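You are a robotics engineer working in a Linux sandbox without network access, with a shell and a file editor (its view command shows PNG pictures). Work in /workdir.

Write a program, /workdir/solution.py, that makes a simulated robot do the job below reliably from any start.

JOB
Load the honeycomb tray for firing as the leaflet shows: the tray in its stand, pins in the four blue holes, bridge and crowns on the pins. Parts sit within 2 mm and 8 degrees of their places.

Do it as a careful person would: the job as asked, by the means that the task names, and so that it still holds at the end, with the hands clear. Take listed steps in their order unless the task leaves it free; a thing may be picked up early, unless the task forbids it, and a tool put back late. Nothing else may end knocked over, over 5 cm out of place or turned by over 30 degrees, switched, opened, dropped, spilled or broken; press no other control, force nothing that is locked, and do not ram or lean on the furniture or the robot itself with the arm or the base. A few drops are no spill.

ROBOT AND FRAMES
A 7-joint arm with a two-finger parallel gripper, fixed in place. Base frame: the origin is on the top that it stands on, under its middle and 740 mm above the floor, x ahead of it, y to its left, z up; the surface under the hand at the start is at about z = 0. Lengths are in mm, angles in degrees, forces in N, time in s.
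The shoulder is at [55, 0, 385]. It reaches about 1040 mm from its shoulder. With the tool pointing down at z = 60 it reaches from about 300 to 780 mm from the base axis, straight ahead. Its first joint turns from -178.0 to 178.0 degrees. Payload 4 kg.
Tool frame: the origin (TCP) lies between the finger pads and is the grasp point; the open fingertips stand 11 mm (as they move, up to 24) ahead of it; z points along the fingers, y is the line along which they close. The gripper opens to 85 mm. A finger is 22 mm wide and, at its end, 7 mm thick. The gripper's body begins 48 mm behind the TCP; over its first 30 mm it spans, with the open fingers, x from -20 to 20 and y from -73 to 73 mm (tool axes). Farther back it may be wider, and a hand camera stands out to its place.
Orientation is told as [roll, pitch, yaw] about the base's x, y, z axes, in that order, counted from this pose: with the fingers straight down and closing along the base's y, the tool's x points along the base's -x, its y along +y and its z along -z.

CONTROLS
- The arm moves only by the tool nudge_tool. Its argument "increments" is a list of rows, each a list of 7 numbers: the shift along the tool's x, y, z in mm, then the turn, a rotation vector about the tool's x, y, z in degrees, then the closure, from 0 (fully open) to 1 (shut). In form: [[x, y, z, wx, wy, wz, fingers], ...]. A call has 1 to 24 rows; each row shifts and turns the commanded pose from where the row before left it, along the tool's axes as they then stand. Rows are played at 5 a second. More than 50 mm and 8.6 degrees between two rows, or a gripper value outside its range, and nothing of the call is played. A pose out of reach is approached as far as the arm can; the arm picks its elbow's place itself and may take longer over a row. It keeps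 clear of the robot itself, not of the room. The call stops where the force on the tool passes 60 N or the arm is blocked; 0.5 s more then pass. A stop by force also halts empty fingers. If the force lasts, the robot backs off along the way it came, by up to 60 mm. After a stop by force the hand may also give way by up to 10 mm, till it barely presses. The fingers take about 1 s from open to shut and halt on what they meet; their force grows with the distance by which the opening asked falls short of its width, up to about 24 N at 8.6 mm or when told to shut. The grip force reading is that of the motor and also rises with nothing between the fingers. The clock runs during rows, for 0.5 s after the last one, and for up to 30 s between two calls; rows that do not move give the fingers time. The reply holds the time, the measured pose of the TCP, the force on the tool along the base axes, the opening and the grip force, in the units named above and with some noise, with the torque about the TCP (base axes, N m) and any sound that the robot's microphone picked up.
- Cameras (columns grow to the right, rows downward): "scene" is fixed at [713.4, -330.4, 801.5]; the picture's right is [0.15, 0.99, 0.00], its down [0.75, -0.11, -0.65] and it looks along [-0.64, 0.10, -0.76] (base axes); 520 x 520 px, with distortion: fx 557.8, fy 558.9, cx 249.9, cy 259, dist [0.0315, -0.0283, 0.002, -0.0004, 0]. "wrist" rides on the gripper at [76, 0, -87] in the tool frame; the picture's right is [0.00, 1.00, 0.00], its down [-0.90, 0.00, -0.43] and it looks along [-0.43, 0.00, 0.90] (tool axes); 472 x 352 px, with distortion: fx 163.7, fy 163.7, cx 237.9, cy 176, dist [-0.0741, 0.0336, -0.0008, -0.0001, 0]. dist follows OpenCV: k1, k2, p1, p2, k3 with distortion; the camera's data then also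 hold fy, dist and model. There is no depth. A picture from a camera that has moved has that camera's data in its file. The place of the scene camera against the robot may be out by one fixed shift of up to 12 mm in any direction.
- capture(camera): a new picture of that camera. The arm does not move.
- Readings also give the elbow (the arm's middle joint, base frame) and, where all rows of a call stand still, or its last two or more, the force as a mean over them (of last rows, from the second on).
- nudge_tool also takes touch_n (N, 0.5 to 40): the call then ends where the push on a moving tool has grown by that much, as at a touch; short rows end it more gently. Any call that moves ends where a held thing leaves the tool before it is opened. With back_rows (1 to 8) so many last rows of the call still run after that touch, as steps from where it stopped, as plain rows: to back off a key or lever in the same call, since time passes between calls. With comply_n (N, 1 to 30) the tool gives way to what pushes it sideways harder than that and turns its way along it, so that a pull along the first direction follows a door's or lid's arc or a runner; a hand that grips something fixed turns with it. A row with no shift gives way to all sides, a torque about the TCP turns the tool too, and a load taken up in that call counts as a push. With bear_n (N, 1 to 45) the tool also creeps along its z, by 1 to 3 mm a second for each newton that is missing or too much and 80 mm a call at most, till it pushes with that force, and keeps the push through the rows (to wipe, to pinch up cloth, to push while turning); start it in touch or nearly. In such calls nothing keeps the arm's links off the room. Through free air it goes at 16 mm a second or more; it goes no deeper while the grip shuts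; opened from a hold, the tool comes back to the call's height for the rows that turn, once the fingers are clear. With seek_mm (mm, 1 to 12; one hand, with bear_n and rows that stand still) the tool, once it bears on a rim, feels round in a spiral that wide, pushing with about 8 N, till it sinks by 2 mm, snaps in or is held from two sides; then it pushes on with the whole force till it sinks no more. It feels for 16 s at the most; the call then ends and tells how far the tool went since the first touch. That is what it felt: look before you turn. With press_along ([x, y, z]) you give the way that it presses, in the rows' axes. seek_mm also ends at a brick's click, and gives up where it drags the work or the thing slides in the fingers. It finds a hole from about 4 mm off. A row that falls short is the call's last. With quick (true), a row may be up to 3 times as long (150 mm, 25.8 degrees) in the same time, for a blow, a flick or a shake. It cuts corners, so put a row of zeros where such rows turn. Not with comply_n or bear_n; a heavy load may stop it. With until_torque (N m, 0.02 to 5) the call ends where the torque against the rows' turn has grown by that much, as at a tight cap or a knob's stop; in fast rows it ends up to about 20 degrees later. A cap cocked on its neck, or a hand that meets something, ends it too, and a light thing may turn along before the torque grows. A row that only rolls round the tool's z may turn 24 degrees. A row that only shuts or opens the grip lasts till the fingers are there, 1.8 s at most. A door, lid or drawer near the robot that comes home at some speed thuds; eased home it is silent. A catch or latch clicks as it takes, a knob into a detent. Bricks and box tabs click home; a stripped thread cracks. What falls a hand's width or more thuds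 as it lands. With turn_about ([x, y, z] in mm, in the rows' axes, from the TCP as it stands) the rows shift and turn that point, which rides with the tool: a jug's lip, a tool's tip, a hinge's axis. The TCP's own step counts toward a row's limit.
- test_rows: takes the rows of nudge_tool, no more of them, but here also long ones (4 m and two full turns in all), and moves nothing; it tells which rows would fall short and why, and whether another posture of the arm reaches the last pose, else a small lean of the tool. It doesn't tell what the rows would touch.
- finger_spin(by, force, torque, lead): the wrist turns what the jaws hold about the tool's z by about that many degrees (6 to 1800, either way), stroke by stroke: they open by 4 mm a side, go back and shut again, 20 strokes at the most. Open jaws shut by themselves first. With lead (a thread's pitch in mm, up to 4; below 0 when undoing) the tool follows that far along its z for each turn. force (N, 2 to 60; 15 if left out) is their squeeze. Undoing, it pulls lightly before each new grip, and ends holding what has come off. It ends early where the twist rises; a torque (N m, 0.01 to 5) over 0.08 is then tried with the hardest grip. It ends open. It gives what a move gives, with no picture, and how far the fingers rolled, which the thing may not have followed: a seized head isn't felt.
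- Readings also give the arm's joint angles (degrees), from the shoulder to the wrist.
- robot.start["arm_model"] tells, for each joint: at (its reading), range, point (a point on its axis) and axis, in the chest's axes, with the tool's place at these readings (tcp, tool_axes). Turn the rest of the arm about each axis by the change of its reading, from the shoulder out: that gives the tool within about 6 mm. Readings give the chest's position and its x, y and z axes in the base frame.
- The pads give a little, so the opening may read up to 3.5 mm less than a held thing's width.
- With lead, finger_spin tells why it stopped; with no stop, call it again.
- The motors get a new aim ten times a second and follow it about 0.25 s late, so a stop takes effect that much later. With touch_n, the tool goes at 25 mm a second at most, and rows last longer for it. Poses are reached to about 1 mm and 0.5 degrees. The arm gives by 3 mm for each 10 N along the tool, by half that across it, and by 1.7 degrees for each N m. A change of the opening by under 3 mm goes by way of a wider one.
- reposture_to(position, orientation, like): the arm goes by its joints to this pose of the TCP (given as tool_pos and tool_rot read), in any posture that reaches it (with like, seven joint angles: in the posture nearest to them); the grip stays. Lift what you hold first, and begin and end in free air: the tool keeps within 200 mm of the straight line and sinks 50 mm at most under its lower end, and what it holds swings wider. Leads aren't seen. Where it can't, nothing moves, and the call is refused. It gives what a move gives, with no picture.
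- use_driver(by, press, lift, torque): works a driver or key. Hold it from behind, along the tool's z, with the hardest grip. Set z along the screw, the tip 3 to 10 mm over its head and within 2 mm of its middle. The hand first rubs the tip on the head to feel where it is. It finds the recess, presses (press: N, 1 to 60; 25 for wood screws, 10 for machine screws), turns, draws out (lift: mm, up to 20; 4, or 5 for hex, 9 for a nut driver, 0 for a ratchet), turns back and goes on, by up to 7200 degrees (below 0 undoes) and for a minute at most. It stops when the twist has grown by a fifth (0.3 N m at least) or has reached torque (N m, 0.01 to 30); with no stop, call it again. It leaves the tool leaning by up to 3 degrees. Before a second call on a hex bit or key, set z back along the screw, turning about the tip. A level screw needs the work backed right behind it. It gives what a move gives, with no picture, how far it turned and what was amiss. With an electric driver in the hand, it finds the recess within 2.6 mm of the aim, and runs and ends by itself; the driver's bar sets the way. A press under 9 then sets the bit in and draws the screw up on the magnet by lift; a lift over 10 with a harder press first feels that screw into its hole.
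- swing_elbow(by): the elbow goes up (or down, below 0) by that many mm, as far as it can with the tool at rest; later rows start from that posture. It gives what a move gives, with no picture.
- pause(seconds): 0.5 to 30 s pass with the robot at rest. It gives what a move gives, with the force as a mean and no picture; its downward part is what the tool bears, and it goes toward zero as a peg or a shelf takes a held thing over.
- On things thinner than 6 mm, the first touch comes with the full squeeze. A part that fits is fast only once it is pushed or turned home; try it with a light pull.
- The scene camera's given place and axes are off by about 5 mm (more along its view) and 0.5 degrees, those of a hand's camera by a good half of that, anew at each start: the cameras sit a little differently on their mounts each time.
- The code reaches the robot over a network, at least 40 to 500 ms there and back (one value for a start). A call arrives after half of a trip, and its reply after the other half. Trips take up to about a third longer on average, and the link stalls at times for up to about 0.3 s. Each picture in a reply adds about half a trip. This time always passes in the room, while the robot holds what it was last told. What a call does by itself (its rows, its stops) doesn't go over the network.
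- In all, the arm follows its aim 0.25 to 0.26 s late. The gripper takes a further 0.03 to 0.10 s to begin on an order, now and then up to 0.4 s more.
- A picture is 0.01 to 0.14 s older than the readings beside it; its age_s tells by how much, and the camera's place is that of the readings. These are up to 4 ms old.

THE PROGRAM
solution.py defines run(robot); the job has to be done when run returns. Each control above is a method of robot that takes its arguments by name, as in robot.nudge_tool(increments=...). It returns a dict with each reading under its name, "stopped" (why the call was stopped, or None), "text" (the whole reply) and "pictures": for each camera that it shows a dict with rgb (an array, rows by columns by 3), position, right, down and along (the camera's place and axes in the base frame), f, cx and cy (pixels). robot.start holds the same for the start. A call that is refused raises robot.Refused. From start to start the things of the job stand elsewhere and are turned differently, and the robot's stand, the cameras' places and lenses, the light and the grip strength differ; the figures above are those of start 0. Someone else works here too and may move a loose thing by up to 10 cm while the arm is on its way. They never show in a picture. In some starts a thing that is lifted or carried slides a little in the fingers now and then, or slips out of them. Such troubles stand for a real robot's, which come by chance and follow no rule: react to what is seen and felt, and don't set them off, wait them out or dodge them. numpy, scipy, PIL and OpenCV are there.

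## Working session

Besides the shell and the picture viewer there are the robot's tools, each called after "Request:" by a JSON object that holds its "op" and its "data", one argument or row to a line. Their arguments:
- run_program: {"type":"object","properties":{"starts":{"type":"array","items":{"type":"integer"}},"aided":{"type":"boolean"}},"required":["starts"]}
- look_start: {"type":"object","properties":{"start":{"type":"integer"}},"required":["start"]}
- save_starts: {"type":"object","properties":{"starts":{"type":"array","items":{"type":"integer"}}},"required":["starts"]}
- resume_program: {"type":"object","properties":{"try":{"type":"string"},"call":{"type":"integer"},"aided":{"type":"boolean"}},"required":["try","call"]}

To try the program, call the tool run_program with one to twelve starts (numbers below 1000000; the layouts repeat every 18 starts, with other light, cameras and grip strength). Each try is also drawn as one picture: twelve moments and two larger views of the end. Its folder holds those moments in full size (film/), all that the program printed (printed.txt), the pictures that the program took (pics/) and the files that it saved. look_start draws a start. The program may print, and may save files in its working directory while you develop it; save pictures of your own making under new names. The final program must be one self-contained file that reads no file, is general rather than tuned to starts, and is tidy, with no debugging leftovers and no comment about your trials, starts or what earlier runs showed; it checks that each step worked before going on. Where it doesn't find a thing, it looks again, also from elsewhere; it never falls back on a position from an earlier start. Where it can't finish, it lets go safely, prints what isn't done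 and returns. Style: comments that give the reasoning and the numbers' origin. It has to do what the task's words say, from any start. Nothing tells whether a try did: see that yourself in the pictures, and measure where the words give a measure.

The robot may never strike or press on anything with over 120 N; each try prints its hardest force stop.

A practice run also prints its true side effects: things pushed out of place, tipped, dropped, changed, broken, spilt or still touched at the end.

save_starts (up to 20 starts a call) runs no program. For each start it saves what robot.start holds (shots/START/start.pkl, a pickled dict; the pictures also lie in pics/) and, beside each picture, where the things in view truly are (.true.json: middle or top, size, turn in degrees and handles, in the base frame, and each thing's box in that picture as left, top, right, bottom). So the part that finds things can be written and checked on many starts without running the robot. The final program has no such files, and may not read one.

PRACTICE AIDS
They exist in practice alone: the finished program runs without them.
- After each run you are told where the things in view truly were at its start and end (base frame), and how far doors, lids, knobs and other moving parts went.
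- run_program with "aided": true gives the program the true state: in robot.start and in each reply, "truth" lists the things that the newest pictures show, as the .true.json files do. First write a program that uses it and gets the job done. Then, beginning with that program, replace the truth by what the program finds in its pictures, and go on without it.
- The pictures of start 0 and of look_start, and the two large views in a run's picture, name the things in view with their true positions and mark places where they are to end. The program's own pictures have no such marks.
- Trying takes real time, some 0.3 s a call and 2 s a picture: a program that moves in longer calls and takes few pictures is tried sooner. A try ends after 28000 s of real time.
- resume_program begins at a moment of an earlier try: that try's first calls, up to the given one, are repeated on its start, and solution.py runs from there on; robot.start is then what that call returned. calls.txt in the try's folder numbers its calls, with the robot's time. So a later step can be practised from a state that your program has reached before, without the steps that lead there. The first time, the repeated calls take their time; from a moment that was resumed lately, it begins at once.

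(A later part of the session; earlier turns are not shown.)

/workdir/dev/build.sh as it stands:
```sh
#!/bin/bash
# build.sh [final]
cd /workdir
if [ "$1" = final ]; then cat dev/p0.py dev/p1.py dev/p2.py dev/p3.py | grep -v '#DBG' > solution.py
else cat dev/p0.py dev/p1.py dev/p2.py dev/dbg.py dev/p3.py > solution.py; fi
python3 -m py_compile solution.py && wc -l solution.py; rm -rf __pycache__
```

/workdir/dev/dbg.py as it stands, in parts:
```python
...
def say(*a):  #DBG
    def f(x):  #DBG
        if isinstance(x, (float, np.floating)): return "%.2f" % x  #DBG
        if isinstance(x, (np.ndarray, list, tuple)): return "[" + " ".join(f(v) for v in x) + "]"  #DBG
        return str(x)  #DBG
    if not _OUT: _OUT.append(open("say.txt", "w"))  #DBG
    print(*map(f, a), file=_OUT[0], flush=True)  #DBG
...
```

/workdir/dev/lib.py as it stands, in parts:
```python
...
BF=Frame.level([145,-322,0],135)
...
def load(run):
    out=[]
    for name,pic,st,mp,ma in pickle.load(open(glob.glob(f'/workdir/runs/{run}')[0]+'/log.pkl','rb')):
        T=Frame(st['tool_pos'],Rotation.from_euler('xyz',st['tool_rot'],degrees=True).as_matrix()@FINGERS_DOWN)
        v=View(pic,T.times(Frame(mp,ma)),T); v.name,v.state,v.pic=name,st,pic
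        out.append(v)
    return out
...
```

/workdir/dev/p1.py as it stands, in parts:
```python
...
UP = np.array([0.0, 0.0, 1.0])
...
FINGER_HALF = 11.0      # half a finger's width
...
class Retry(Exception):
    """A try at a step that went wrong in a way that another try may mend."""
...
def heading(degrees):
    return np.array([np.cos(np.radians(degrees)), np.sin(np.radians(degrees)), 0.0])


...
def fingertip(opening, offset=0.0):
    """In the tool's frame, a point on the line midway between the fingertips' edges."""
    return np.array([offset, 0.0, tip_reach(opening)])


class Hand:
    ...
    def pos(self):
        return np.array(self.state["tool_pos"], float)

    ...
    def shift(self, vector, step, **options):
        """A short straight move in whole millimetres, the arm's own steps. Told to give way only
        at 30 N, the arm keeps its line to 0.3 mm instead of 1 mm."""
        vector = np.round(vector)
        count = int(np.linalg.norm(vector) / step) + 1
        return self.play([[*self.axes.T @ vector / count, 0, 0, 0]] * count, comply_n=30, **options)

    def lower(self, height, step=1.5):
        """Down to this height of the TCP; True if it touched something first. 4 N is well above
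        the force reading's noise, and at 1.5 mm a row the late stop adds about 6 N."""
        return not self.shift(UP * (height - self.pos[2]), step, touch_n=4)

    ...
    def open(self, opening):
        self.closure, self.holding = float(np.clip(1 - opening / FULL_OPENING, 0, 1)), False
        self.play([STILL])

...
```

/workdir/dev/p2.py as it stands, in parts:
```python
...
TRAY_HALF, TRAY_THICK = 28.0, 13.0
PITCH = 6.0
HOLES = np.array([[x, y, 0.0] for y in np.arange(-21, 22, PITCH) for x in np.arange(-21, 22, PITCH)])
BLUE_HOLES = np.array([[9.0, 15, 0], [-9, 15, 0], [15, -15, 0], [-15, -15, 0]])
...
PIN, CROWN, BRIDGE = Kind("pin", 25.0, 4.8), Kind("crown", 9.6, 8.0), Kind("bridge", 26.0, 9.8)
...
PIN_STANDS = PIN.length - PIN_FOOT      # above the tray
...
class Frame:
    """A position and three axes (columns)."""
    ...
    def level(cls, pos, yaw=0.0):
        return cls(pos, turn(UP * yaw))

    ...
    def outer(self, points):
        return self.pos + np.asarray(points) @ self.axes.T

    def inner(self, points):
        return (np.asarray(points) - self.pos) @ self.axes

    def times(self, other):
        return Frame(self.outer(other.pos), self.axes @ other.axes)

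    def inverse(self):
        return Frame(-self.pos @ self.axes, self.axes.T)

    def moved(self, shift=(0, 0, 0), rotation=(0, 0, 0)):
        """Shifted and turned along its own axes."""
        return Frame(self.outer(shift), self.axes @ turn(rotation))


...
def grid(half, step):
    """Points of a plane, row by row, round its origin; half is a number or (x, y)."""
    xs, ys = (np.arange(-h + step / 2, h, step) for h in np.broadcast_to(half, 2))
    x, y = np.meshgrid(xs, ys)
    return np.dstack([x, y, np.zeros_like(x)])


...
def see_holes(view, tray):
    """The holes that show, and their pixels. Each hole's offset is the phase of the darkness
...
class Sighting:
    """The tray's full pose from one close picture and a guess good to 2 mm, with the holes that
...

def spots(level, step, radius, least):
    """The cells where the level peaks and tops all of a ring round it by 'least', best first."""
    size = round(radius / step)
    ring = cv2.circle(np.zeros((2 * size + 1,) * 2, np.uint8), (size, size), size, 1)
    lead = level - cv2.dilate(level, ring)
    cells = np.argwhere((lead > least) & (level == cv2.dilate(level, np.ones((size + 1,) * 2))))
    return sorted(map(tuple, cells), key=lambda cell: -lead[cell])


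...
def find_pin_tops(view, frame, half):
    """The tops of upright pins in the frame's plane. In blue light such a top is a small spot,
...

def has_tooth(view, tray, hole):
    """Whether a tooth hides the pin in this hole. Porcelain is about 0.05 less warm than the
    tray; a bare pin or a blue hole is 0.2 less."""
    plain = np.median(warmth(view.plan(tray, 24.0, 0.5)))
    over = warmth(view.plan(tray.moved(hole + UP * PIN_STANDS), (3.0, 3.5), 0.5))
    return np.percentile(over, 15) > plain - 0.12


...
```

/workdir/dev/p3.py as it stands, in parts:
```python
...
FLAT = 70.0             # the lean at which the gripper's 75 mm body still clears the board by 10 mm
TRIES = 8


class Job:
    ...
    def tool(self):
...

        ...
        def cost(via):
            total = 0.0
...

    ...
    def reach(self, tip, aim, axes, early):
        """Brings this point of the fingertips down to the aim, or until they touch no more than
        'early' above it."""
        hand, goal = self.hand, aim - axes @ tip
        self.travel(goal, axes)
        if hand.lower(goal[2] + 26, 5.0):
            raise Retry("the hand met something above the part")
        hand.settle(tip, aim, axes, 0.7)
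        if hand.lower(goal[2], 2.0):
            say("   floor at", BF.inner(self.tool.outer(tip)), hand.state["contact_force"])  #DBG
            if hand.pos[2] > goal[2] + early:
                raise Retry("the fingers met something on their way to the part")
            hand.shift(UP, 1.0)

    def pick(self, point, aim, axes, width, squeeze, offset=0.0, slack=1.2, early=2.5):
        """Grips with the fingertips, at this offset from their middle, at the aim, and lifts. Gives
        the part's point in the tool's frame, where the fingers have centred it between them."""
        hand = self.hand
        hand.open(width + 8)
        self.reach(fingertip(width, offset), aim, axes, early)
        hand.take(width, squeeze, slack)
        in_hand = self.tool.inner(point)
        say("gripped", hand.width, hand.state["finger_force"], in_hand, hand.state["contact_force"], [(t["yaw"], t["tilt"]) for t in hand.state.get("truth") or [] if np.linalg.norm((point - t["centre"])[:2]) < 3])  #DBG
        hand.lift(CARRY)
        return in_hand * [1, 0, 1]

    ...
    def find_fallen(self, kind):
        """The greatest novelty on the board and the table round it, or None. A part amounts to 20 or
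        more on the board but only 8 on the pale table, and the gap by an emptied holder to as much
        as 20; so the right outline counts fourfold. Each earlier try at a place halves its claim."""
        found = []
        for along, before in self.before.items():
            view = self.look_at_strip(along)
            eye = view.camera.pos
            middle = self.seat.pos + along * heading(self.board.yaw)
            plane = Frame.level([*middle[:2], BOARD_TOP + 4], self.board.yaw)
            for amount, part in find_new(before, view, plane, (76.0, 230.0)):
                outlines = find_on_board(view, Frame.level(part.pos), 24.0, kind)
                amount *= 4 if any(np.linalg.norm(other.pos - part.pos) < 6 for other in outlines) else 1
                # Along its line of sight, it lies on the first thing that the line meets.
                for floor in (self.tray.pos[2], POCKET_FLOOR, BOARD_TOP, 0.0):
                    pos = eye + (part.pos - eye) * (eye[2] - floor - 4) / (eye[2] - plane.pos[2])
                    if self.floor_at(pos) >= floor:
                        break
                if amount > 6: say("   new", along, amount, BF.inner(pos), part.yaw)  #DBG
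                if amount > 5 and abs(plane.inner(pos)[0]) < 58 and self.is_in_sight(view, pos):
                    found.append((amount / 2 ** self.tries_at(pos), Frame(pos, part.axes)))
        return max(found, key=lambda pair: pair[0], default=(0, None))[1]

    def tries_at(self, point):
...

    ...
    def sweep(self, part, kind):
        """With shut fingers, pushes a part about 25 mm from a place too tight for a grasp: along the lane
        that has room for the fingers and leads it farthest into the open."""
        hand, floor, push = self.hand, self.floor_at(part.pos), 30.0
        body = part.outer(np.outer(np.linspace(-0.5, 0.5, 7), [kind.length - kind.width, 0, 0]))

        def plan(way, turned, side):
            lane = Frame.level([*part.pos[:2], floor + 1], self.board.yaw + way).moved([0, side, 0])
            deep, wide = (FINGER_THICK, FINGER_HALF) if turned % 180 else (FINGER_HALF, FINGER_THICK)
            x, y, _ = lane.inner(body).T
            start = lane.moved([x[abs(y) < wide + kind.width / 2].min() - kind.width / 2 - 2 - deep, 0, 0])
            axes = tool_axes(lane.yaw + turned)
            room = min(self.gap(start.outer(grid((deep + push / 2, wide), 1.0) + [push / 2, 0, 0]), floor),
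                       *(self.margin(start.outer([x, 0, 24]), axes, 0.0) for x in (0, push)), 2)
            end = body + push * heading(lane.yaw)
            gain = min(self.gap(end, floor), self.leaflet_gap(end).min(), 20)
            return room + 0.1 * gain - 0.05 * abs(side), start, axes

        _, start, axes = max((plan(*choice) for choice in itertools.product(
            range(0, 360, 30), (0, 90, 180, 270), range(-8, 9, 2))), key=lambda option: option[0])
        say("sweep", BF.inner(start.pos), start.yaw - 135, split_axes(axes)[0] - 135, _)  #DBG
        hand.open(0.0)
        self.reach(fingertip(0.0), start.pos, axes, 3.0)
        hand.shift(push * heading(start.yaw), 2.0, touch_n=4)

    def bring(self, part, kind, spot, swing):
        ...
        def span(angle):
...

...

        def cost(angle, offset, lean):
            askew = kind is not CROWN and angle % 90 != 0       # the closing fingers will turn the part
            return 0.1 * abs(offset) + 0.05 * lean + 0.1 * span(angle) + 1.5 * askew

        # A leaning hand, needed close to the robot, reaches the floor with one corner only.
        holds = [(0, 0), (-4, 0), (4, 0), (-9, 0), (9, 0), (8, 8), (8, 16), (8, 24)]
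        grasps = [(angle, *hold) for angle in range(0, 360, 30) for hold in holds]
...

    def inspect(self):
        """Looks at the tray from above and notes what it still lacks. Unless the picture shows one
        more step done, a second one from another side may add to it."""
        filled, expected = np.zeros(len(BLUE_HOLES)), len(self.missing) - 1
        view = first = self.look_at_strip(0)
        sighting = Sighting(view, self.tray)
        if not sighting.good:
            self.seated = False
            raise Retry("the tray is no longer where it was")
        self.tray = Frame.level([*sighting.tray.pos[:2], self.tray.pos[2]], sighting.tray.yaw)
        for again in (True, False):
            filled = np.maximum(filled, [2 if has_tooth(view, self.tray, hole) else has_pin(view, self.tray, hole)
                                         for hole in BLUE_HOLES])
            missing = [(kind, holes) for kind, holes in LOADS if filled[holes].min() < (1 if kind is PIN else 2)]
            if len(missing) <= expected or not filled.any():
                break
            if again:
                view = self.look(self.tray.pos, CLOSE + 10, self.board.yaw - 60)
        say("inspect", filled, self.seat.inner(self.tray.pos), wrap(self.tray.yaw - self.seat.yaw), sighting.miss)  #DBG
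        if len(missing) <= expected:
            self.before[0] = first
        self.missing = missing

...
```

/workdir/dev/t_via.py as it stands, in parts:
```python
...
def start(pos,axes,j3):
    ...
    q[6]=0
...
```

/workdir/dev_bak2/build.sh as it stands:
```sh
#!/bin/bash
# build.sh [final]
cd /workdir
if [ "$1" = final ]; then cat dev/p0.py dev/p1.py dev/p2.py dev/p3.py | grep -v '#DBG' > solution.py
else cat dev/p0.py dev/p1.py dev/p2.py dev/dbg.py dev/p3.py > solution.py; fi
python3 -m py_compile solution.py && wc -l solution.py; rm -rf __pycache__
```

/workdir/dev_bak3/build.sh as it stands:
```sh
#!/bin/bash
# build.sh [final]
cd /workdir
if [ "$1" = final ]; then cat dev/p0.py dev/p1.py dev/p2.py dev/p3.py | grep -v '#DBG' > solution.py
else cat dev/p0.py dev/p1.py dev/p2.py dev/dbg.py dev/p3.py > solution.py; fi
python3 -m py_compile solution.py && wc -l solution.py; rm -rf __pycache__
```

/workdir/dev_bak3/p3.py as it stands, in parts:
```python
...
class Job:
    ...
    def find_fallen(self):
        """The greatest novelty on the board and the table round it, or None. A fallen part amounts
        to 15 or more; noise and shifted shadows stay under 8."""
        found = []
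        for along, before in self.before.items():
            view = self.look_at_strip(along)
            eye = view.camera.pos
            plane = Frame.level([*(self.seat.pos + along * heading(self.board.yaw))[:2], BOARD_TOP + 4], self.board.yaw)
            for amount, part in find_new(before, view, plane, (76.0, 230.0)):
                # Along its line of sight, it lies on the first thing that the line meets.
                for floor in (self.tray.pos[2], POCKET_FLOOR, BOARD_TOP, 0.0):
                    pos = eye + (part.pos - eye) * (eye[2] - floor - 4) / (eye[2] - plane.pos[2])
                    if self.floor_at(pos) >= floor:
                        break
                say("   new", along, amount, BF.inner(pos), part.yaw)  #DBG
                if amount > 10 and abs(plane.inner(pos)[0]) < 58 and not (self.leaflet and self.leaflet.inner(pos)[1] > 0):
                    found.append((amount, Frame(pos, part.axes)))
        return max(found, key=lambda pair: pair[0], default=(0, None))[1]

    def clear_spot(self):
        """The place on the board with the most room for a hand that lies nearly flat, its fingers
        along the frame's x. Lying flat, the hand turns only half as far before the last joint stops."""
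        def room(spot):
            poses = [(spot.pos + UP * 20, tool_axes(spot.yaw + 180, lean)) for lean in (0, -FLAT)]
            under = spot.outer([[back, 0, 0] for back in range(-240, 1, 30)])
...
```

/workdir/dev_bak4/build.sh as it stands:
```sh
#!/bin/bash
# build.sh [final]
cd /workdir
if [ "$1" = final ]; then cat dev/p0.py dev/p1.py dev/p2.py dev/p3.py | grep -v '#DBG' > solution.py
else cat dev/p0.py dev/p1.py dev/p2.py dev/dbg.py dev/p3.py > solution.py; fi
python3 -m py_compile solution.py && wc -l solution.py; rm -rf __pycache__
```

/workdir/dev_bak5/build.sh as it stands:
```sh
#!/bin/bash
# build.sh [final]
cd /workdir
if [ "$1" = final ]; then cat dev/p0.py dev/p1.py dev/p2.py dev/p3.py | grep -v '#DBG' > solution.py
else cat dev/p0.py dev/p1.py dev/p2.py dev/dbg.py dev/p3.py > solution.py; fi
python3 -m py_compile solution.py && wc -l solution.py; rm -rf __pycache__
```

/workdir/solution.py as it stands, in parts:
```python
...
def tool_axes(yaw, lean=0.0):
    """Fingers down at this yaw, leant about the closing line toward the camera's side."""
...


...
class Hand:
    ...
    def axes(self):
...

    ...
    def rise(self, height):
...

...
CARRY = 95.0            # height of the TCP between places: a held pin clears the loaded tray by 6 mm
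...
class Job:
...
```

```bash
cd /workdir && cp -r dev dev_bak6 && python3 - <<'E'
import re
p='/workdir/dev/p3.py'
s=open(p).read()
def rep(a,b):
    global s
    assert s.count(a)==1,(s.count(a),a)
    s=s.replace(a,b)
rep('''        """Brings this point of the fingertips down to the aim, or until they touch no more than
        'early' above it."""''','''        """Brings this point of the fingertips down to the aim, or until they touch no more than
        'early' above it; True if they have touched."""''')
rep('''        if hand.lower(goal[2], 2.0):
            say("   floor at", BF.inner(self.tool.outer(tip)), hand.state["contact_force"])  #DBG
            if hand.pos[2] > goal[2] + early:
                raise Retry("the fingers met something on their way to the part")
            hand.shift(UP, 1.0)
''','''        touched = hand.lower(goal[2], 2.0)
        if touched: say("   floor at", BF.inner(self.tool.outer(tip)), hand.state["contact_force"])  #DBG
        if touched and hand.pos[2] > goal[2] + early:
            raise Retry("the fingers met something on their way to the part")
        return touched
''')
rep('''        self.reach(fingertip(width, offset), aim, axes, early)
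        hand.take''','''        # The fingers lengthen as they close, so they come off the floor first. Not so at a lying pin:
        # its axis is only 2.4 mm up, and they would ride over it.
        if self.reach(fingertip(width, offset), aim, axes, early) and width > PIN.width:
            hand.shift(UP, 1.0)
        hand.take''')
rep('''        self.reach(fingertip(0.0), start.pos, axes, 3.0)
''','''        if self.reach(fingertip(0.0), start.pos, axes, 3.0):
            hand.shift(UP, 1.0)
''')
rep("TRIES = 8\n","TRIES = 12              # steps in a row without progress; one fallen part may take half of them\n")
rep('''                    found.append((amount / 2 ** self.tries_at(pos), Frame(pos, part.axes)))
        return max(found, key=lambda pair: pair[0], default=(0, None))[1]
''','''                    found.append((amount, Frame(pos, part.axes)))
            if kind is PIN and along == 0:
                # A pin that stands in a plain hole shows only its top, which is too small a novelty.
                tops = self.tray.moved(UP * PIN_STANDS)
                found += [(40.0, Frame(top, tops.axes)) for top in find_pin_tops(view, tops, TRAY_HALF + 2)
                          if np.linalg.norm(tops.inner(top) - BLUE_HOLES, axis=1).min() > PITCH - 2]
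        return max(found, key=lambda pair: pair[0] / 2 ** self.tries_at(pair[1].pos), default=(0, None))[1]
''')
open(p,'w').write(s)
E
bash dev/build.sh; cat dev/lib.py; cat > dev/t_stray.py <<'E'
exec(open('/workdir/dev/lib.py').read())
import os
n=bad=0
for d in sorted(sum((glob.glob('runs/'+g) for g in sys.argv[1:]),[])):
    run=os.path.basename(d)
    if not os.path.exists(d+'/log.pkl'): continue
    for v in load(run):
        if v.name!='look_at_strip': continue
        p=BF.inner(v.camera.pos)
        if abs(p[0])>8 or abs(p[1])>8: continue
        s=Sighting(v,Frame.level([145,-322,35],135))
        if not s.good: continue
        tray=Frame.level([*s.tray.pos[:2],35],s.tray.yaw); tops=tray.moved(UP*PIN_STANDS)
        T=[t for t in v.state.get('truth') or [] if 'pin' in t['name'] and t['centre'][2]>30]
        true=[tray.inner(t['centre'])[:2] for t in T if np.linalg.norm(tray.inner(t['centre'])[:2]-BLUE_HOLES[:,:2],axis=1).min()>3]
        got=[tops.inner(t)[:2] for t in find_pin_tops(v,tops,30.) if np.linalg.norm(tops.inner(t)-BLUE_HOLES,axis=1).min()>4]
        n+=1
        if got or true: print(run,v.state['call'],'got',np.round(got).tolist(),'true',np.round(true).tolist())
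print(n)
E
python3 dev/t_stray.py '04*' '039*' '038*' '036*' '035*' '034*' | cut -c1-150 | tail -60
```

```text
1524 solution.py
import pickle,json,time,sys,glob
exec(open('/workdir/dev/p1.py').read()+open('/workdir/dev/p2.py').read())
exec(open('/workdir/dev/mont.py').read())
np.set_printoptions(precision=2,suppress=True,linewidth=170)
BF=Frame.level([145,-322,0],135)
def u8(a,g=1.3,txt=None):
    i=np.ascontiguousarray(np.clip(a[...,::-1]*g,0,255).astype('u1'))
    if txt: cv2.putText(i,txt,(3,14),0,0.45,(0,255,255),1)
    return i
def load(run):
    out=[]
    for name,pic,st,mp,ma in pickle.load(open(glob.glob(f'/workdir/runs/{run}')[0]+'/log.pkl','rb')):
        T=Frame(st['tool_pos'],Rotation.from_euler('xyz',st['tool_rot'],degrees=True).as_matrix()@FINGERS_DOWN)
        v=View(pic,T.times(Frame(mp,ma)),T); v.name,v.state,v.pic=name,st,pic
        out.append(v)
    return out
def calls(run,a,b):
    C=pickle.load(open(glob.glob(f'/workdir/runs/{run}')[0]+'/calls.pkl','rb'))
    for i,(n,k,r) in enumerate(C,1):
        if a<=i<=b:
            if n=='capture': print(i,'capture'); continue
            inc=np.array(k.get('increments',[[0]*7]))
            print(i,r['time'],len(inc),'c%.2f'%inc[-1,6],[x for x in k if x!='increments'],r['tool_pos'],'F',r['contact_force'],'w',r['gripper_width'],r['finger_force'],(r['stopped'] or '')[:48])
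038_start138 55 got [[-29.0, 29.0]] true []
038_start138 67 got [[-29.0, 29.0]] true []
038_start138 92 got [[-29.0, 29.0]] true []
038_start138 111 got [[-29.0, 29.0]] true []
038_start138 116 got [[-29.0, 29.0]] true []
038_start138 136 got [[-29.0, 29.0]] true []
038_start138 141 got [[-29.0, 29.0]] true []
038_start138 344 got [[-29.0, 29.0]] true []
038_start138 454 got [[-29.0, 29.0]] true []
038_start138 539 got [[-29.0, 29.0]] true []
038_start138 655 got [[-29.0, 29.0]] true []
038_start138 667 got [[-29.0, 29.0]] true []
038_start138 702 got [[-29.0, 29.0]] true []
038_start138 707 got [[-29.0, 29.0]] true []
038_start138 735 got [[-29.0, 29.0]] true []
038_start138 740 got [[-29.0, 29.0]] true []
039_start138 93 got [[-29.0, 29.0]] true []
039_start138 190 got [[-29.0, 29.0]] true []
039_start138 217 got [[-29.0, 29.0]] true []
039_start138 234 got [[-29.0, 29.0]] true []
039_start138 283 got [[-29.0, 29.0]] true []
040_start130 362 got [] true [[22.0, -9.0]]
040_start130 369 got [[21.0, -9.0]] true [[22.0, -9.0]]
040_start130 396 got [[21.0, -9.0]] true [[22.0, -9.0]]
040_start130 411 got [[21.0, -9.0]] true [[22.0, -9.0]]
040_start130 434 got [] true [[20.0, -8.0]]
040_start130 437 got [] true [[20.0, -8.0]]
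040_start130 464 got [] true [[21.0, -9.0]]
040_start130 469 got [] true [[21.0, -8.0]]
040_start130 497 got [] true [[21.0, -8.0]]
040_start130 502 got [] true [[21.0, -8.0]]
040_start130 529 got [] true [[21.0, -8.0]]
040_start130 534 got [] true [[20.0, -8.0]]
040_start130 561 got [] true [[21.0, -8.0]]
040_start130 566 got [] true [[21.0, -9.0]]
040_start130 593 got [] true [[21.0, -8.0]]
040_start130 598 got [] true [[21.0, -8.0]]
040_start130 627 got [] true [[21.0, -8.0]]
040_start130 632 got [] true [[21.0, -9.0]]
040_start130 661 got [] true [[21.0, -8.0]]
040_start130 666 got [] true [[21.0, -8.0]]
040_start130 693 got [] true [[21.0, -8.0]]
040_start130 698 got [] true [[21.0, -8.0]]
040_start135 89 got [[9.0, 3.0]] true [[8.0, 4.0]]
040_start135 94 got [[9.0, 3.0]] true [[8.0, 3.0]]
040_start141 109 got [[9.0, 3.0]] true [[9.0, 4.0]]
040_start141 114 got [[9.0, 3.0]] true [[9.0, 4.0]]
040_start143 91 got [[9.0, 3.0]] true [[9.0, 3.0]]
040_start143 96 got [[9.0, 3.0]] true [[9.0, 3.0]]
330
```

```bash
cd /workdir && python3 - <<'E'
p='/workdir/dev/p3.py'
s=open(p).read()
def rep(a,b):
    global s
    assert s.count(a)==1,(s.count(a),a)
    s=s.replace(a,b)
rep('''            if kind is PIN and along == 0:
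                # A pin that stands in a plain hole shows only its top, which is too small a novelty.
                tops = self.tray.moved(UP * PIN_STANDS)
                found += [(40.0, Frame(top, tops.axes)) for top in find_pin_tops(view, tops, TRAY_HALF + 2)
                          if np.linalg.norm(tops.inner(top) - BLUE_HOLES, axis=1).min() > PITCH - 2]
''','''            if kind is PIN and along == 0:
                found += [(40.0, pin) for pin in find_stray_pins(view, self.tray)]
''')
open(p,'w').write(s)
p='/workdir/dev/p2.py'
s=open(p).read()
rep('''def has_tooth(view''','''def find_stray_pins(view, tray):
    """Frames at the tops of pins that stand in plain holes."""
    plane = tray.moved(UP * PIN_STANDS)
    tops = [plane.inner(top) for top in find_pin_tops(view, plane, TRAY_HALF + 2)]
    return [plane.moved(top) for top in tops if abs(top).max() < HOLES.max() + PITCH / 2
            and np.linalg.norm(top - BLUE_HOLES, axis=1).min() > PITCH - 2]


def has_tooth(view''')
open(p,'w').write(s)
E
bash dev/build.sh && sed 's/__P__/[0.1,0.1,0.1,0.2,0.4,0.1]/' dev/x_table.py >> solution.py; cat dev/x_force.py
```

```text
1529 solution.py


# practice experiment: let go of parts on the way, to exercise the recovery
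RNG = np.random.default_rng()
DROPS = {"pin": __PIN__, "crown": __CROWN__, "bridge": __BRIDGE__, "tray": __TRAY__}
_put, _carry, _lp, _lt = Job.put, Job.carry_tray, Job.load_pin, Job.load_tooth
NOW = [None]
def let_fall(self, goal, axes):
    hand = self.hand
    rows = hand.rows_to([(goal, axes)], 30.0)[:19]
    k = RNG.integers(0, len(rows) + 1)
    opened = float(1 - (hand.width + 3.5) / 85)
    inc = [[float(v) for v in r] + [hand.closure if i < k else opened] for i, r in enumerate([STILL] + rows[:k + 2] + [STILL] * 3)]
    hand.state = self.robot.nudge_tool(increments=inc[:24])
    hand.closure, hand.holding = opened, False
    say("FORCED DROP", NOW[0], k, len(rows))
    for t in hand.state.get("truth") or []:
        if NOW[0] in t["name"] and "stand" not in t["name"]: say("      is", BF.inner(t["centre"]), t["yaw"], t["tilt"])
    raise Retry("dropped")
def put(self, in_hand, target, axes, depth):
    if DROPS[NOW[0]] > 0:
        DROPS[NOW[0]] -= 1
        let_fall(self, np.array([*(target - axes @ in_hand)[:2], CARRY]), axes)
    return _put(self, in_hand, target, axes, depth)
def carry(self, goal):
    if DROPS["tray"] > 0:
        DROPS["tray"] -= 1; NOW[0] = "tray"
        let_fall(self, goal.pos, goal.axes)
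    return _carry(self, goal)
SEEN = set()
def lp(self, hole):
    NOW[0] = "pin"
    if tuple(hole) not in SEEN: DROPS["pin"] = int(RNG.random() < __PIN__)
    SEEN.add(tuple(hole)); return _lp(self, hole)
def lt(self, kind, holes):
    NOW[0] = kind.name
    if (kind.name, holes.tobytes()) not in SEEN: DROPS[kind.name] = int(RNG.random() < (__CROWN__ if kind is CROWN else __BRIDGE__))
    SEEN.add((kind.name, holes.tobytes())); return _lt(self, kind, holes)
Job.put, Job.carry_tray, Job.load_pin, Job.load_tooth = put, carry, lp, lt
```

Request:
{"op": "run_program", "data": {
  "starts": [141,130,144,146],
  "aided": true
}}

```text
start 141: the program ran to its end; ended at 891 s after 472 calls; force stops 0; side effects: none; picture: runs/042_start141/film.png
truly, at the start (base frame, mm): honeycomb tray middle [147.0, -450.0, 11.0], turned -134.0 degrees; firing pin middle [226.0, -452.0, 20.0], turned -45.0 degrees; firing pin middle [204.0, -430.0, 20.0], turned -45.0 degrees; firing pin middle [181.0, -407.0, 20.0], turned -45.0 degrees; firing pin middle [249.0, -475.0, 20.0], turned -45.0 degrees; unglazed crown middle [57.0, -283.0, 19.0], turned 135.0 degrees; unglazed crown middle [29.0, -254.0, 19.0], turned 135.0 degrees; porcelain bridge middle [85.0, -226.0, 19.0], turned 135.0 degrees; leaflet middle [2.0, -530.0, 133.0], turned 134.0 degrees
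truly, at the end (base frame, mm): honeycomb tray middle [145.0, -322.0, 29.0], turned 135.0 degrees; firing pin middle [128.0, -326.0, 40.0], turned -146.0 degrees; firing pin middle [145.0, -300.0, 40.0], turned 135.0 degrees; firing pin middle [141.0, -339.0, 40.0], turned -153.0 degrees; firing pin middle [166.0, -321.0, 40.0], turned -45.0 degrees; unglazed crown middle [57.0, -283.0, 19.0], turned 135.0 degrees; unglazed crown middle [29.0, -254.0, 19.0], turned 135.0 degrees; porcelain bridge middle [85.0, -226.0, 19.0], turned 135.0 degrees; steel tray stand middle [145.0, -322.0, 16.0], turned 135.0 degrees; firing board middle [145.0, -322.0, 10.0], turned 135.0 degrees; leaflet middle [2.0, -530.0, 133.0], turned 134.0 degrees
A step failed: dropped.
Fetching a fallen pin.
A step failed: dropped.
Fetching a fallen pin.
A step failed: it slipped out of the fingers.
Fetching a fallen pin.
A step failed: dropped.
Fetching a fallen pin.
A step failed: dropped.
Fetching a fallen pin.
Stopped: pins done. Not in place: bridge, crown, crown.

start 130: the program ran to its end; ended at 781 s after 473 calls; force stops 0; side effects: none; picture: runs/042_start130/film.png
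truly, at the start (base frame, mm): honeycomb tray middle [199.0, -198.0, 7.0], turned -11.0 degrees; firing pin middle [226.0, -452.0, 20.0], turned -45.0 degrees; firing pin middle [204.0, -430.0, 20.0], turned -45.0 degrees; firing pin middle [181.0, -407.0, 20.0], turned -45.0 degrees; firing pin middle [249.0, -475.0, 20.0], turned -45.0 degrees; unglazed crown middle [57.0, -283.0, 19.0], turned 135.0 degrees; unglazed crown middle [29.0, -254.0, 19.0], turned 135.0 degrees; porcelain bridge middle [85.0, -226.0, 19.0], turned 135.0 degrees; leaflet middle [-48.0, -476.0, 133.0], turned 147.0 degrees; steel tray stand middle [145.0, -322.0, 16.0], turned 135.0 degrees; firing board middle [145.0, -322.0, 10.0], turned 135.0 degrees
truly, at the end (base frame, mm): honeycomb tray middle [145.0, -322.0, 29.0], turned 135.0 degrees; firing pin middle [145.0, -301.0, 40.0], turned -25.0 degrees; firing pin middle [128.0, -326.0, 40.0], turned -45.0 degrees; firing pin middle [141.0, -339.0, 40.0], turned 171.0 degrees; firing pin middle [166.0, -322.0, 40.0], turned -45.0 degrees; unglazed crown middle [57.0, -283.0, 19.0], turned 135.0 degrees; unglazed crown middle [29.0, -254.0, 19.0], turned 135.0 degrees; porcelain bridge middle [85.0, -226.0, 19.0], turned 135.0 degrees; steel tray stand middle [145.0, -322.0, 16.0], turned 135.0 degrees; firing board middle [145.0, -322.0, 10.0], turned 135.0 degrees; leaflet middle [-48.0, -476.0, 133.0], turned 147.0 degrees
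A step failed: dropped.
Fetching a fallen pin.
A step failed: dropped.
Fetching a fallen pin.
A step failed: it slipped out of the fingers.
A step failed: dropped.
Fetching a fallen pin.
A step failed: it slipped out of the fingers.
Fetching a fallen pin.
A step failed: the fingers closed to 0.2 mm instead of 4.8 mm.
Fetching a fallen pin.
A step failed: the fingers had no room round a fallen pin.
Fetching a fallen pin.
A step failed: dropped.
Fetching a fallen pin.
Stopped: pins done. Not in place: bridge, crown, crown.

start 144: the program ran to its end; ended at 729 s after 420 calls; force stops 0; side effects: none; picture: runs/042_start144/film.png
truly, at the start (base frame, mm): honeycomb tray middle [226.0, -206.0, 7.0], turned -5.0 degrees; firing pin middle [226.0, -452.0, 20.0], turned -45.0 degrees; firing pin middle [204.0, -430.0, 20.0], turned -45.0 degrees; firing pin middle [181.0, -407.0, 20.0], turned -45.0 degrees; firing pin middle [249.0, -475.0, 20.0], turned -45.0 degrees; unglazed crown middle [57.0, -283.0, 19.0], turned 135.0 degrees; unglazed crown middle [29.0, -254.0, 19.0], turned 135.0 degrees; porcelain bridge middle [85.0, -226.0, 19.0], turned 135.0 degrees; leaflet middle [-29.0, -507.0, 133.0], turned 133.0 degrees; steel tray stand middle [145.0, -322.0, 16.0], turned 135.0 degrees; firing board middle [145.0, -322.0, 10.0], turned 135.0 degrees
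truly, at the end (base frame, mm): honeycomb tray middle [141.0, -327.0, 29.0], turned 133.0 degrees; firing pin middle [132.0, -326.0, 48.0], turned 150.0 degrees; firing pin middle [125.0, -330.0, 40.0], turned -5.0 degrees; firing pin middle [141.0, -339.0, 40.0], turned -51.0 degrees; firing pin middle [241.0, -483.0, 20.0], turned -47.0 degrees; unglazed crown middle [55.0, -285.0, 19.0], turned 133.0 degrees; unglazed crown middle [27.0, -256.0, 19.0], turned 133.0 degrees; porcelain bridge middle [84.0, -229.0, 19.0], turned 133.0 degrees; steel tray stand middle [142.0, -327.0, 16.0], turned 133.0 degrees; firing board middle [142.0, -327.0, 10.0], turned 133.0 degrees; leaflet middle [-29.0, -507.0, 133.0], turned 133.0 degrees
A step failed: dropped.
Fetching a fallen pin.
A step failed: dropped.
Fetching a fallen pin.
A step failed: dropped.
Fetching a fallen pin.
A step failed: it does not come free.
Fetching a fallen pin.
Fetching a fallen pin.
Stopped: pins done. Not in place: bridge.

start 146: the program ran to its end; ended at 748 s after 400 calls; force stops 0; side effects: none; picture: runs/042_start146/film.png
truly, at the start (base frame, mm): honeycomb tray middle [212.0, -525.0, 10.0], turned 37.0 degrees; firing pin middle [226.0, -453.0, 20.0], turned -45.0 degrees; firing pin middle [204.0, -430.0, 20.0], turned -45.0 degrees; firing pin middle [181.0, -407.0, 20.0], turned -45.0 degrees; firing pin middle [249.0, -475.0, 20.0], turned -45.0 degrees; unglazed crown middle [57.0, -283.0, 19.0], turned 135.0 degrees; unglazed crown middle [28.0, -254.0, 19.0], turned 135.0 degrees; porcelain bridge middle [85.0, -226.0, 19.0], turned 135.0 degrees; steel tray stand middle [145.0, -322.0, 16.0], turned 135.0 degrees; firing board middle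 [145.0, -322.0, 10.0], turned 135.0 degrees
truly, at the end (base frame, mm): honeycomb tray middle [145.0, -321.0, 29.0], turned 135.0 degrees; firing pin middle [145.0, -300.0, 40.0], turned -45.0 degrees; firing pin middle [128.0, -325.0, 40.0], turned -44.0 degrees; firing pin middle [141.0, -338.0, 40.0], turned 112.0 degrees; firing pin middle [166.0, -322.0, 40.0], turned 62.0 degrees; unglazed crown middle [57.0, -283.0, 19.0], turned 135.0 degrees; unglazed crown middle [28.0, -254.0, 19.0], turned 135.0 degrees; porcelain bridge middle [85.0, -226.0, 19.0], turned 135.0 degrees; steel tray stand middle [145.0, -322.0, 16.0], turned 135.0 degrees; firing board middle [145.0, -322.0, 10.0], turned 135.0 degrees; leaflet middle [-74.0, -487.0, 133.0], turned 135.0 degrees
A step failed: dropped.
Fetching a fallen pin.
A step failed: dropped.
Fetching a fallen pin.
A step failed: dropped.
Fetching a fallen pin.
A step failed: dropped.
Fetching a fallen pin.
Stopped: pins done. Not in place: bridge, crown, crown.
```

```bash
cd /workdir && grep -v "mount\|elbow\|pocket\|^board" runs/042_start144/say.txt | sed -n '8,200p' | cut -c1-130
```

```text
tray gripped 56.10 41.90 [0.21 0.79 0.30] [0.70 0.00 -0.70]
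in hand [0.94 -0.47 11.34] [1.06 0.29 10.49]
tray down [-0.07 -0.21 2.62] [-0.30 0.50 0.50]
   straighten [-81.10 18.00 -6.80 121.50 3.00 40.70 -2.90] [72.90 -126.30 784.70] [-0.18 -0.15 0.20]
seated? [-0.36 -0.16 -0.00] 0.10
inspect [0.00 0.00 0.00 0.00] [-0.10 0.03 0.00] -0.18 0.11
pin [-117.65 34.59 32.00] [0.30 0.35 -0.00] 0.00
gripped 4.80 39.50 [0.66 0.40 33.80] [0.10 -0.40 0.70] [[-45.00 0]]
FORCED DROP front [-112.29 143.85 45.00]
      is [-112.43 137.89 3.00] leaflet [-93.05 -21.35 3.00] -75.00 90
RETRY dropped [123.30 -503.40 94.70] [-112.92 143.61 94.70]
inspect [0.00 0.00 0.00 0.00] [0.01 -0.34 0.00] 0.05 0.09
   new -105 75.34 [-113.18 136.54 4.00] -163.43
spot [-137.05 -37.95 6.00] -104.82 -42.86
bring [-113.18 136.54 0.00] 0 0 0 4 swing 0.00
   floor at [-113.20 135.46 0.24] [-0.10 -0.10 1.70]
gripped 5.20 39.40 [-0.96 0.50 24.40] [0.20 0.10 0.50] [[-73.00 90]]
   laid [1.81 -1.94 0.30] [0.20 -1.10 0.60]
   pin fits [0.98 0.93]
on spot [2.38 2.13 2.40] -163.34 -163.34 [[-73.00 90]]
bring [-140.09 -36.97 6.00] 0 0 0 4 swing 58.52
   floor at [-140.52 -36.85 6.24] [-0.90 -0.50 -0.10]
gripped 5.20 38.80 [-0.10 -0.44 24.21] [0.40 1.00 0.30] [[-73.00 90]]
   laid [0.75 0.69 -0.21] [-0.20 0.10 0.90]
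   pin fits [0.98 0.93]
on spot [-0.60 1.05 2.40] -104.07 -104.07 [[-14.00 90]]
gripped 4.90 39.10 [-4.48 -1.29 34.42] [-1.30 0.50 3.20] []
   upright again [-57.20 40.80 7.10 106.80 -8.40 32.80 -34.70]
over [-0.14 0.40 3.70]
down [0.36 -0.50 -4.70] [0.00 1.50 0.70] 4.90
inspect [1.00 0.00 0.00 0.00] [0.05 -1.05 0.00] -0.03 0.11
pin [-85.58 34.36 32.00] [0.75 0.29 -0.00] 0.00
gripped 5.10 39.20 [0.02 -0.19 33.60] [-0.60 -0.20 0.20] [[-45.00 0]]
FORCED wrong hole
over [0.19 0.14 2.00]
down [-0.23 0.02 -7.80] [-0.80 -0.70 0.00] 5.10
RETRY dropped [145.30 -333.80 60.70] [-8.56 8.13 60.70]
inspect [1.00 0.00 0.00 0.00] [0.33 -0.52 0.00] -0.13 0.10
spot [-137.05 -37.95 6.00] -104.82 -42.86
bring [-8.76 8.24 35.00] 0 0 0 4 swing 0.00
   floor at [-9.09 7.58 35.34] [-0.10 -0.30 1.30]
gripped 5.00 39.20 [-0.27 0.59 24.40] [-0.90 0.40 -0.30] [[-45.00 1]]
   laid [-0.19 -0.04 8.00] [-0.40 -0.20 0.20]
gripped 4.70 39.00 [0.68 -0.69 33.20] [0.70 -0.70 0.80] [[-45.00 0]]
over [0.05 0.01 2.31]
down [0.25 -0.59 -8.09] [0.20 -0.40 1.00] 4.70
inspect [1.00 1.00 0.00 0.00] [0.63 -0.57 0.00] -0.21 0.13
pin [-148.80 33.79 32.00] [0.08 1.62 -0.00] 0.00
gripped 4.80 38.50 [-0.22 -0.36 32.70] [-0.20 0.00 0.20] [[-45.00 0]]
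FORCED DROP other [-160.08 -83.71 45.00]
      is [-161.93 -84.15 3.00] leaflet [-136.72 -244.60 3.00] 73.00 90
RETRY dropped [316.70 -375.90 95.60] [-159.52 -83.30 95.60]
inspect [1.00 1.00 0.00 0.00] [0.81 -0.71 0.00] -0.19 0.12
   new -105 56.09 [-164.35 -86.65 4.00] 162.13
   new -210 31.66 [-163.82 -86.69 4.00] 162.83
spot [-137.05 -37.95 6.00] -104.82 -42.86
bring [-163.82 -86.69 0.00] 60 -9 0 4 swing 0.00
gripped 3.50 37.10 [-11.62 -0.26 24.10] [2.80 2.50 5.60] []
RETRY it does not come free [329.90 -367.30 24.90] [-162.78 -98.71 24.90]
inspect [0.00 0.00 2.00 2.00] [-1.04 -0.66 0.00] -1.90 0.11
   new -105 96.51 [-159.94 -79.76 4.00] -140.35
   new 105 17.65 [106.19 -20.11 10.00] 139.36
   new 105 6.43 [131.23 42.39 10.00] 118.95
   new 105 6.04 [88.67 44.06 10.00] 139.41
   new -210 54.80 [-159.89 -81.54 4.00] -142.62
   new -210 19.26 [-190.79 28.45 10.00] 51.88
   new -210 8.03 [-178.36 51.60 10.00] -150.18
spot [-137.05 -37.95 6.00] -104.82 -42.86
bring [-159.94 -79.76 0.00] 0 -9 0 0.47 swing 0.00
   floor at [-160.61 -80.10 0.25] [-0.20 -0.60 0.60]
gripped 5.10 39.20 [-9.40 -0.64 24.20] [-0.70 -0.50 0.00] [[130.00 90]]
   laid [0.13 0.10 -0.12] [0.20 0.60 1.20]
   pin fits [0.98 0.94]
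on spot [1.34 -0.05 2.40] -139.76 -139.76 [[130.00 90]]
bring [-137.68 -36.77 6.00] 0 0 0 4 swing 34.94
   floor at [-137.85 -37.24 6.24] [0.50 0.30 0.80]
gripped 5.10 38.90 [-0.49 -0.13 24.20] [-0.50 0.00 -0.10] [[130.00 90]]
   laid [0.13 0.10 0.00] [-0.20 0.40 0.40]
   pin fits [0.99 0.93]
on spot [-0.58 0.23 2.40] -104.98 -104.98 [[165.00 90]]
gripped 4.90 39.20 [-4.64 0.66 34.52] [-0.80 -0.20 3.50] []
   upright again [-56.40 41.10 8.90 106.60 -11.10 33.40 -32.70]
over [0.06 0.40 15.21]
down [0.36 -0.10 12.21] [-0.20 0.50 0.90] 4.90
down [0.46 -0.40 12.21] [-0.30 -0.30 0.30] 4.90
  ! 361  the tool went since the first touch: [2.5, -0.4, -0.3]
seek [3.23 -0.54 11.81] [0.50 0.10 3.40]
inspect [1.00 0.00 2.00 2.00] [-1.12 -0.17 0.00] -2.10 0.13
pin [-181.67 45.42 32.00] [-7.59 -7.64 -0.00] 0.00
   new 105 19.17 [105.35 -20.54 10.00] 136.19
   new -210 11.98 [-190.27 29.77 10.00] 155.92
spot [-137.05 -37.95 6.00] -104.82 -42.86
bring [-9.51 21.23 35.00] 0 0 0 4 swing 0.00
   floor at [-10.27 21.60 35.14] [0.20 0.40 0.60]
gripped 4.90 39.20 [-0.84 -0.28 24.21] [-0.60 0.40 0.30] [[-52.00 0]]
   laid [-0.35 -0.79 7.90] [-0.30 -0.10 0.60]
gripped 5.10 38.80 [0.20 0.27 34.10] [0.00 0.50 0.80] [[-51.00 1]]
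over [-0.17 0.22 2.50]
down [-0.27 0.22 -7.90] [-0.50 0.40 -0.20] 4.90
inspect [1.00 1.00 2.00 2.00] [-0.80 -0.17 0.00] -1.74 0.12
```

```bash
cd /workdir && python3 - <<'E'
p='/workdir/dev/p3.py'
s=open(p).read()
def rep(a,b):
    global s
    assert s.count(a)==1,(s.count(a),a)
    s=s.replace(a,b)
rep('''        def cost(angle, offset, lean):
            askew = kind is not CROWN and angle % 90 != 0       # the closing fingers will turn the part
            return 0.1 * abs(offset) + 0.05 * lean + 0.1 * span(angle) + 1.5 * askew
''','''        def cost(angle, offset, lean):
            # Closing askew turns the part; an end that stands out past the fingers is shoved aside.
            askew = kind is not CROWN and angle % 90 != 0
            out = abs(offset) + kind.length / 2 * abs(heading(angle)[0]) > FINGER_HALF + 1
            return 0.1 * abs(offset) + 0.05 * lean + 0.1 * span(angle) + askew * (100 if out else 1.5)
''')
rep('''        sighting = Sighting(view, self.tray)
        if not sighting.good:
            self.seated = False
            raise Retry("the tray is no longer where it was")
        self.tray = Frame.level([*sighting.tray.pos[:2], self.tray.pos[2]], sighting.tray.yaw)
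''','''        sighting = track_tray(view, self.tray)
        if not sighting.good:
            self.seated = False
            raise Retry("the tray is no longer where it was")
        last, self.tray = self.tray, Frame.level([*sighting.tray.pos[:2], self.tray.pos[2]], sighting.tray.yaw)
        if np.linalg.norm(self.tray.pos - last.pos) > 2.5:          # more than its play in the pocket
            self.follow_board(self.tray.times(last.inverse()))
''')
rep('''    def inspect(self):
''','''    def follow_board(self, motion):
        """The board lies loose. When it has been pushed, all that is known of it moves along."""
        say("BOARD MOVED", motion.outer(self.seat.pos) - self.seat.pos, motion.yaw)  #DBG
        self.board, self.seat = motion.times(self.board), motion.times(self.seat)
        self.holders = {kind: [motion.times(part) for part in parts] for kind, parts in self.holders.items()}
        for view in self.before.values():
            view.camera = motion.times(view.camera)

    def inspect(self):
''')
open(p,'w').write(s)
p='/workdir/dev/p2.py'
s=open(p).read()
rep('''def spots(level''','''def track_tray(view, tray):
    """A sighting of the tray within 15 mm of this frame. Its grid repeats, so a fit may be out by
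    whole holes; the right place then shows at least half a row more of them."""
    sighting = Sighting(view, tray)
    place = max((sighting.tray.moved(shift) for shift in grid(2.5 * PITCH, PITCH).reshape(-1, 3)),
                key=lambda place: len(see_holes(view, place)[0]))
    other = Sighting(view, place)
    return other if len(other.holes) >= len(sighting.holes) + 4 else sighting


def spots(level''')
open(p,'w').write(s)
E
cat > dev/t_track.py <<'E'
exec(open('/workdir/dev/lib.py').read())
import os
rng=np.random.default_rng(0)
res=collections.Counter() if 0 else {}
import collections
lead=[];miss=[];n=0
for d in sorted(sum((glob.glob('runs/'+g) for g in sys.argv[1:]),[])):
    run=os.path.basename(d)
    if not os.path.exists(d+'/log.pkl') or run=='042_start144': continue
    for v in load(run):
        if v.name!='look_at_strip': continue
        p=BF.inner(v.camera.pos)
        if abs(p[0])>8 or abs(p[1])>8: continue
        s=Sighting(v,Frame.level([145,-322,35],135))
        if not s.good: print('bad',run,v.state['call']); continue
        cnt=[len(see_holes(v,s.tray.moved(sh))[0]) for sh in grid(15.,6.).reshape(-1,3)]
        c0=cnt.pop(12); lead.append((c0-max(cnt),c0))
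        t=time.time(); g=track_tray(v,s.tray.moved([*rng.uniform(-12,12,2),0],[0,0,rng.uniform(-3,3)])); t=time.time()-t
        e=np.linalg.norm((g.tray.pos-s.tray.pos)[:2])
        miss.append((g.good,e<1,c0>=56))
print(sorted(collections.Counter(l for l,_ in lead).items()), sorted(collections.Counter(c for _,c in lead).items()))
print(collections.Counter((bool(a),bool(b),bool(c)) for a,b,c in miss),t)
E
time python3 dev/t_track.py '032*' '033*' '037*' '02[5-9]*'; ls runs | cut -c1-3 | uniq -c | tr '\n' ' '
```

```text
[(3, 2), (4, 14), (5, 26), (6, 79), (7, 123), (8, 51)] [(53, 2), (54, 2), (55, 6), (56, 11), (57, 14), (58, 13), (59, 30), (60, 74), (61, 46), (62, 34), (63, 32), (64, 31)]
Counter({(True, True, True): 261, (False, False, True): 21, (True, True, False): 9, (False, True, True): 2, (True, False, True): 1, (False, False, False): 1}) 0.6262073516845703
      1 002       1 003       1 004       1 005       1 006       1 007       1 008       1 009       8 010       1 011      10 012       1 013       4 014      12 015       8 016       2 017       2 018       3 019       2 020       2 021       4 022       4 023       6 024       6 025       6 026      12 027       3 028       6 029       1 030       4 031      12 032      12 033       1 034       1 035       1 036      12 037       4 038       3 039       4 040       2 041       4 042 
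real	6m22.411s
user	5m36.448s
sys	0m43.015s
```

```bash
cd /workdir && cat > dev/x_push.py <<'E'


# practice experiment: push the board aside on the way
RNG = np.random.default_rng()
_step = Job.step
WHEN = [RNG.integers(1, 7)]
def step(self):
    WHEN[0] -= 1
    if WHEN[0] == -1:
        hand = self.hand
        p = self.board.outer([RNG.uniform(-170, -90), -75 - 14, 0]); p[2] = 1.5
        hand.rise(CARRY); hand.open(0.0)
        self.reach(fingertip(0.0), p, tool_axes(self.board.yaw), 3.0)
        hand.shift(self.board.axes[:, 1] * RNG.uniform(15, 24), 2.0, touch_n=20)
        hand.shift(-self.board.axes[:, 1] * 4, 2.0)
        hand.rise(CARRY)
        say("PUSHED", [(BF.inner(t["centre"]), t["yaw"]) for t in hand.state.get("truth") or [] if "board" in t["name"]])
    return _step(self)
Job.step = step
E
bash dev/build.sh && cat dev/x_push.py >> solution.py
```

```text
1551 solution.py
```

Request:
{"op": "run_program", "data": {
  "starts": [140,142,144,147],
  "aided": true
}}

```text
start 140: the program ran to its end; ended at 404 s after 247 calls; force stops 0; side effects: none; picture: runs/043_start140/film.png
truly, at the start (base frame, mm): honeycomb tray middle [322.0, -314.0, 7.0], turned 106.0 degrees; firing pin middle [226.0, -452.0, 20.0], turned -45.0 degrees; firing pin middle [204.0, -430.0, 20.0], turned -45.0 degrees; firing pin middle [181.0, -407.0, 20.0], turned -45.0 degrees; firing pin middle [249.0, -475.0, 20.0], turned -45.0 degrees; unglazed crown middle [57.0, -283.0, 19.0], turned 135.0 degrees; unglazed crown middle [29.0, -254.0, 19.0], turned 135.0 degrees; porcelain bridge middle [85.0, -226.0, 19.0], turned 135.0 degrees; leaflet middle [-20.0, -547.0, 133.0], turned 135.0 degrees; steel tray stand middle [145.0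, -322.0, 16.0], turned 135.0 degrees; firing board middle [145.0, -322.0, 10.0], turned 135.0 degrees
truly, at the end (base frame, mm): honeycomb tray middle [144.0, -323.0, 29.0], turned 135.0 degrees; unglazed crown middle [144.0, -302.0, 51.0], turned 134.0 degrees; unglazed crown middle [166.0, -324.0, 51.0], turned 133.0 degrees; porcelain bridge middle [133.0, -334.0, 51.0], turned 135.0 degrees; steel tray stand middle [144.0, -323.0, 16.0], turned 135.0 degrees; firing board middle [144.0, -323.0, 10.0], turned 135.0 degrees; leaflet middle [-20.0, -547.0, 133.0], turned 135.0 degrees

start 142: the program ran to its end; ended at 449 s after 250 calls; force stops 0; side effects: none; picture: runs/043_start142/film.png
truly, at the start (base frame, mm): honeycomb tray middle [314.0, -420.0, 13.0], turned -74.0 degrees; firing pin middle [226.0, -453.0, 20.0], turned -45.0 degrees; firing pin middle [204.0, -430.0, 20.0], turned -45.0 degrees; firing pin middle [181.0, -407.0, 20.0], turned -45.0 degrees; firing pin middle [249.0, -475.0, 20.0], turned -45.0 degrees; unglazed crown middle [57.0, -283.0, 19.0], turned 135.0 degrees; unglazed crown middle [28.0, -254.0, 19.0], turned 135.0 degrees; porcelain bridge middle [85.0, -226.0, 19.0], turned 135.0 degrees
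truly, at the end (base frame, mm): honeycomb tray middle [142.0, -325.0, 29.0], turned 134.0 degrees; firing pin middle [163.0, -325.0, 40.0], turned -47.0 degrees; unglazed crown middle [143.0, -304.0, 51.0], turned 133.0 degrees; unglazed crown middle [163.0, -325.0, 51.0], turned 134.0 degrees; porcelain bridge middle [131.0, -335.0, 51.0], turned 135.0 degrees; steel tray stand middle [142.0, -325.0, 16.0], turned 134.0 degrees; firing board middle [142.0, -325.0, 10.0], turned 134.0 degrees; leaflet middle [-50.0, -523.0, 133.0], turned 141.0 degrees
A step failed: it slipped out of the fingers.

start 144: the program ran to its end; ended at 374 s after 223 calls; force stops 0; side effects: none; picture: runs/043_start144/film.png
truly, at the start (base frame, mm): honeycomb tray middle [226.0, -206.0, 7.0], turned -5.0 degrees; firing pin middle [226.0, -452.0, 20.0], turned -45.0 degrees; firing pin middle [204.0, -430.0, 20.0], turned -45.0 degrees; firing pin middle [181.0, -407.0, 20.0], turned -45.0 degrees; firing pin middle [249.0, -475.0, 20.0], turned -45.0 degrees; unglazed crown middle [57.0, -283.0, 19.0], turned 135.0 degrees; unglazed crown middle [29.0, -254.0, 19.0], turned 135.0 degrees; porcelain bridge middle [85.0, -226.0, 19.0], turned 135.0 degrees; leaflet middle [-29.0, -507.0, 133.0], turned 133.0 degrees; steel tray stand middle [145.0, -322.0, 16.0], turned 135.0 degrees; firing board middle [145.0, -322.0, 10.0], turned 135.0 degrees
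truly, at the end (base frame, mm): honeycomb tray middle [143.0, -324.0, 29.0], turned 134.0 degrees; unglazed crown middle [144.0, -303.0, 51.0], turned 134.0 degrees; unglazed crown middle [164.0, -324.0, 51.0], turned 133.0 degrees; porcelain bridge middle [132.0, -335.0, 51.0], turned 135.0 degrees; steel tray stand middle [142.0, -324.0, 16.0], turned 134.0 degrees; firing board middle [142.0, -324.0, 10.0], turned 134.0 degrees; leaflet middle [-29.0, -507.0, 133.0], turned 133.0 degrees

start 147: the program ran to its end; ended at 374 s after 233 calls; force stops 0; side effects: none; picture: runs/043_start147/film.png
truly, at the start (base frame, mm): honeycomb tray middle [315.0, -431.0, 13.0], turned -8.0 degrees; firing pin middle [226.0, -452.0, 20.0], turned -45.0 degrees; firing pin middle [204.0, -430.0, 20.0], turned -45.0 degrees; firing pin middle [181.0, -407.0, 20.0], turned -45.0 degrees; firing pin middle [249.0, -475.0, 20.0], turned -45.0 degrees; unglazed crown middle [57.0, -283.0, 19.0], turned 135.0 degrees; unglazed crown middle [29.0, -254.0, 19.0], turned 135.0 degrees; porcelain bridge middle [85.0, -226.0, 19.0], turned 135.0 degrees
truly, at the end (base frame, mm): honeycomb tray middle [141.0, -326.0, 29.0], turned 133.0 degrees; unglazed crown middle [142.0, -305.0, 51.0], turned 133.0 degrees; unglazed crown middle [163.0, -326.0, 51.0], turned 133.0 degrees; porcelain bridge middle [130.0, -336.0, 51.0], turned 134.0 degrees; steel tray stand middle [141.0, -326.0, 16.0], turned 134.0 degrees; firing board middle [141.0, -326.0, 10.0], turned 134.0 degrees; leaflet middle [-117.0, -452.0, 133.0], turned 127.0 degrees
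```

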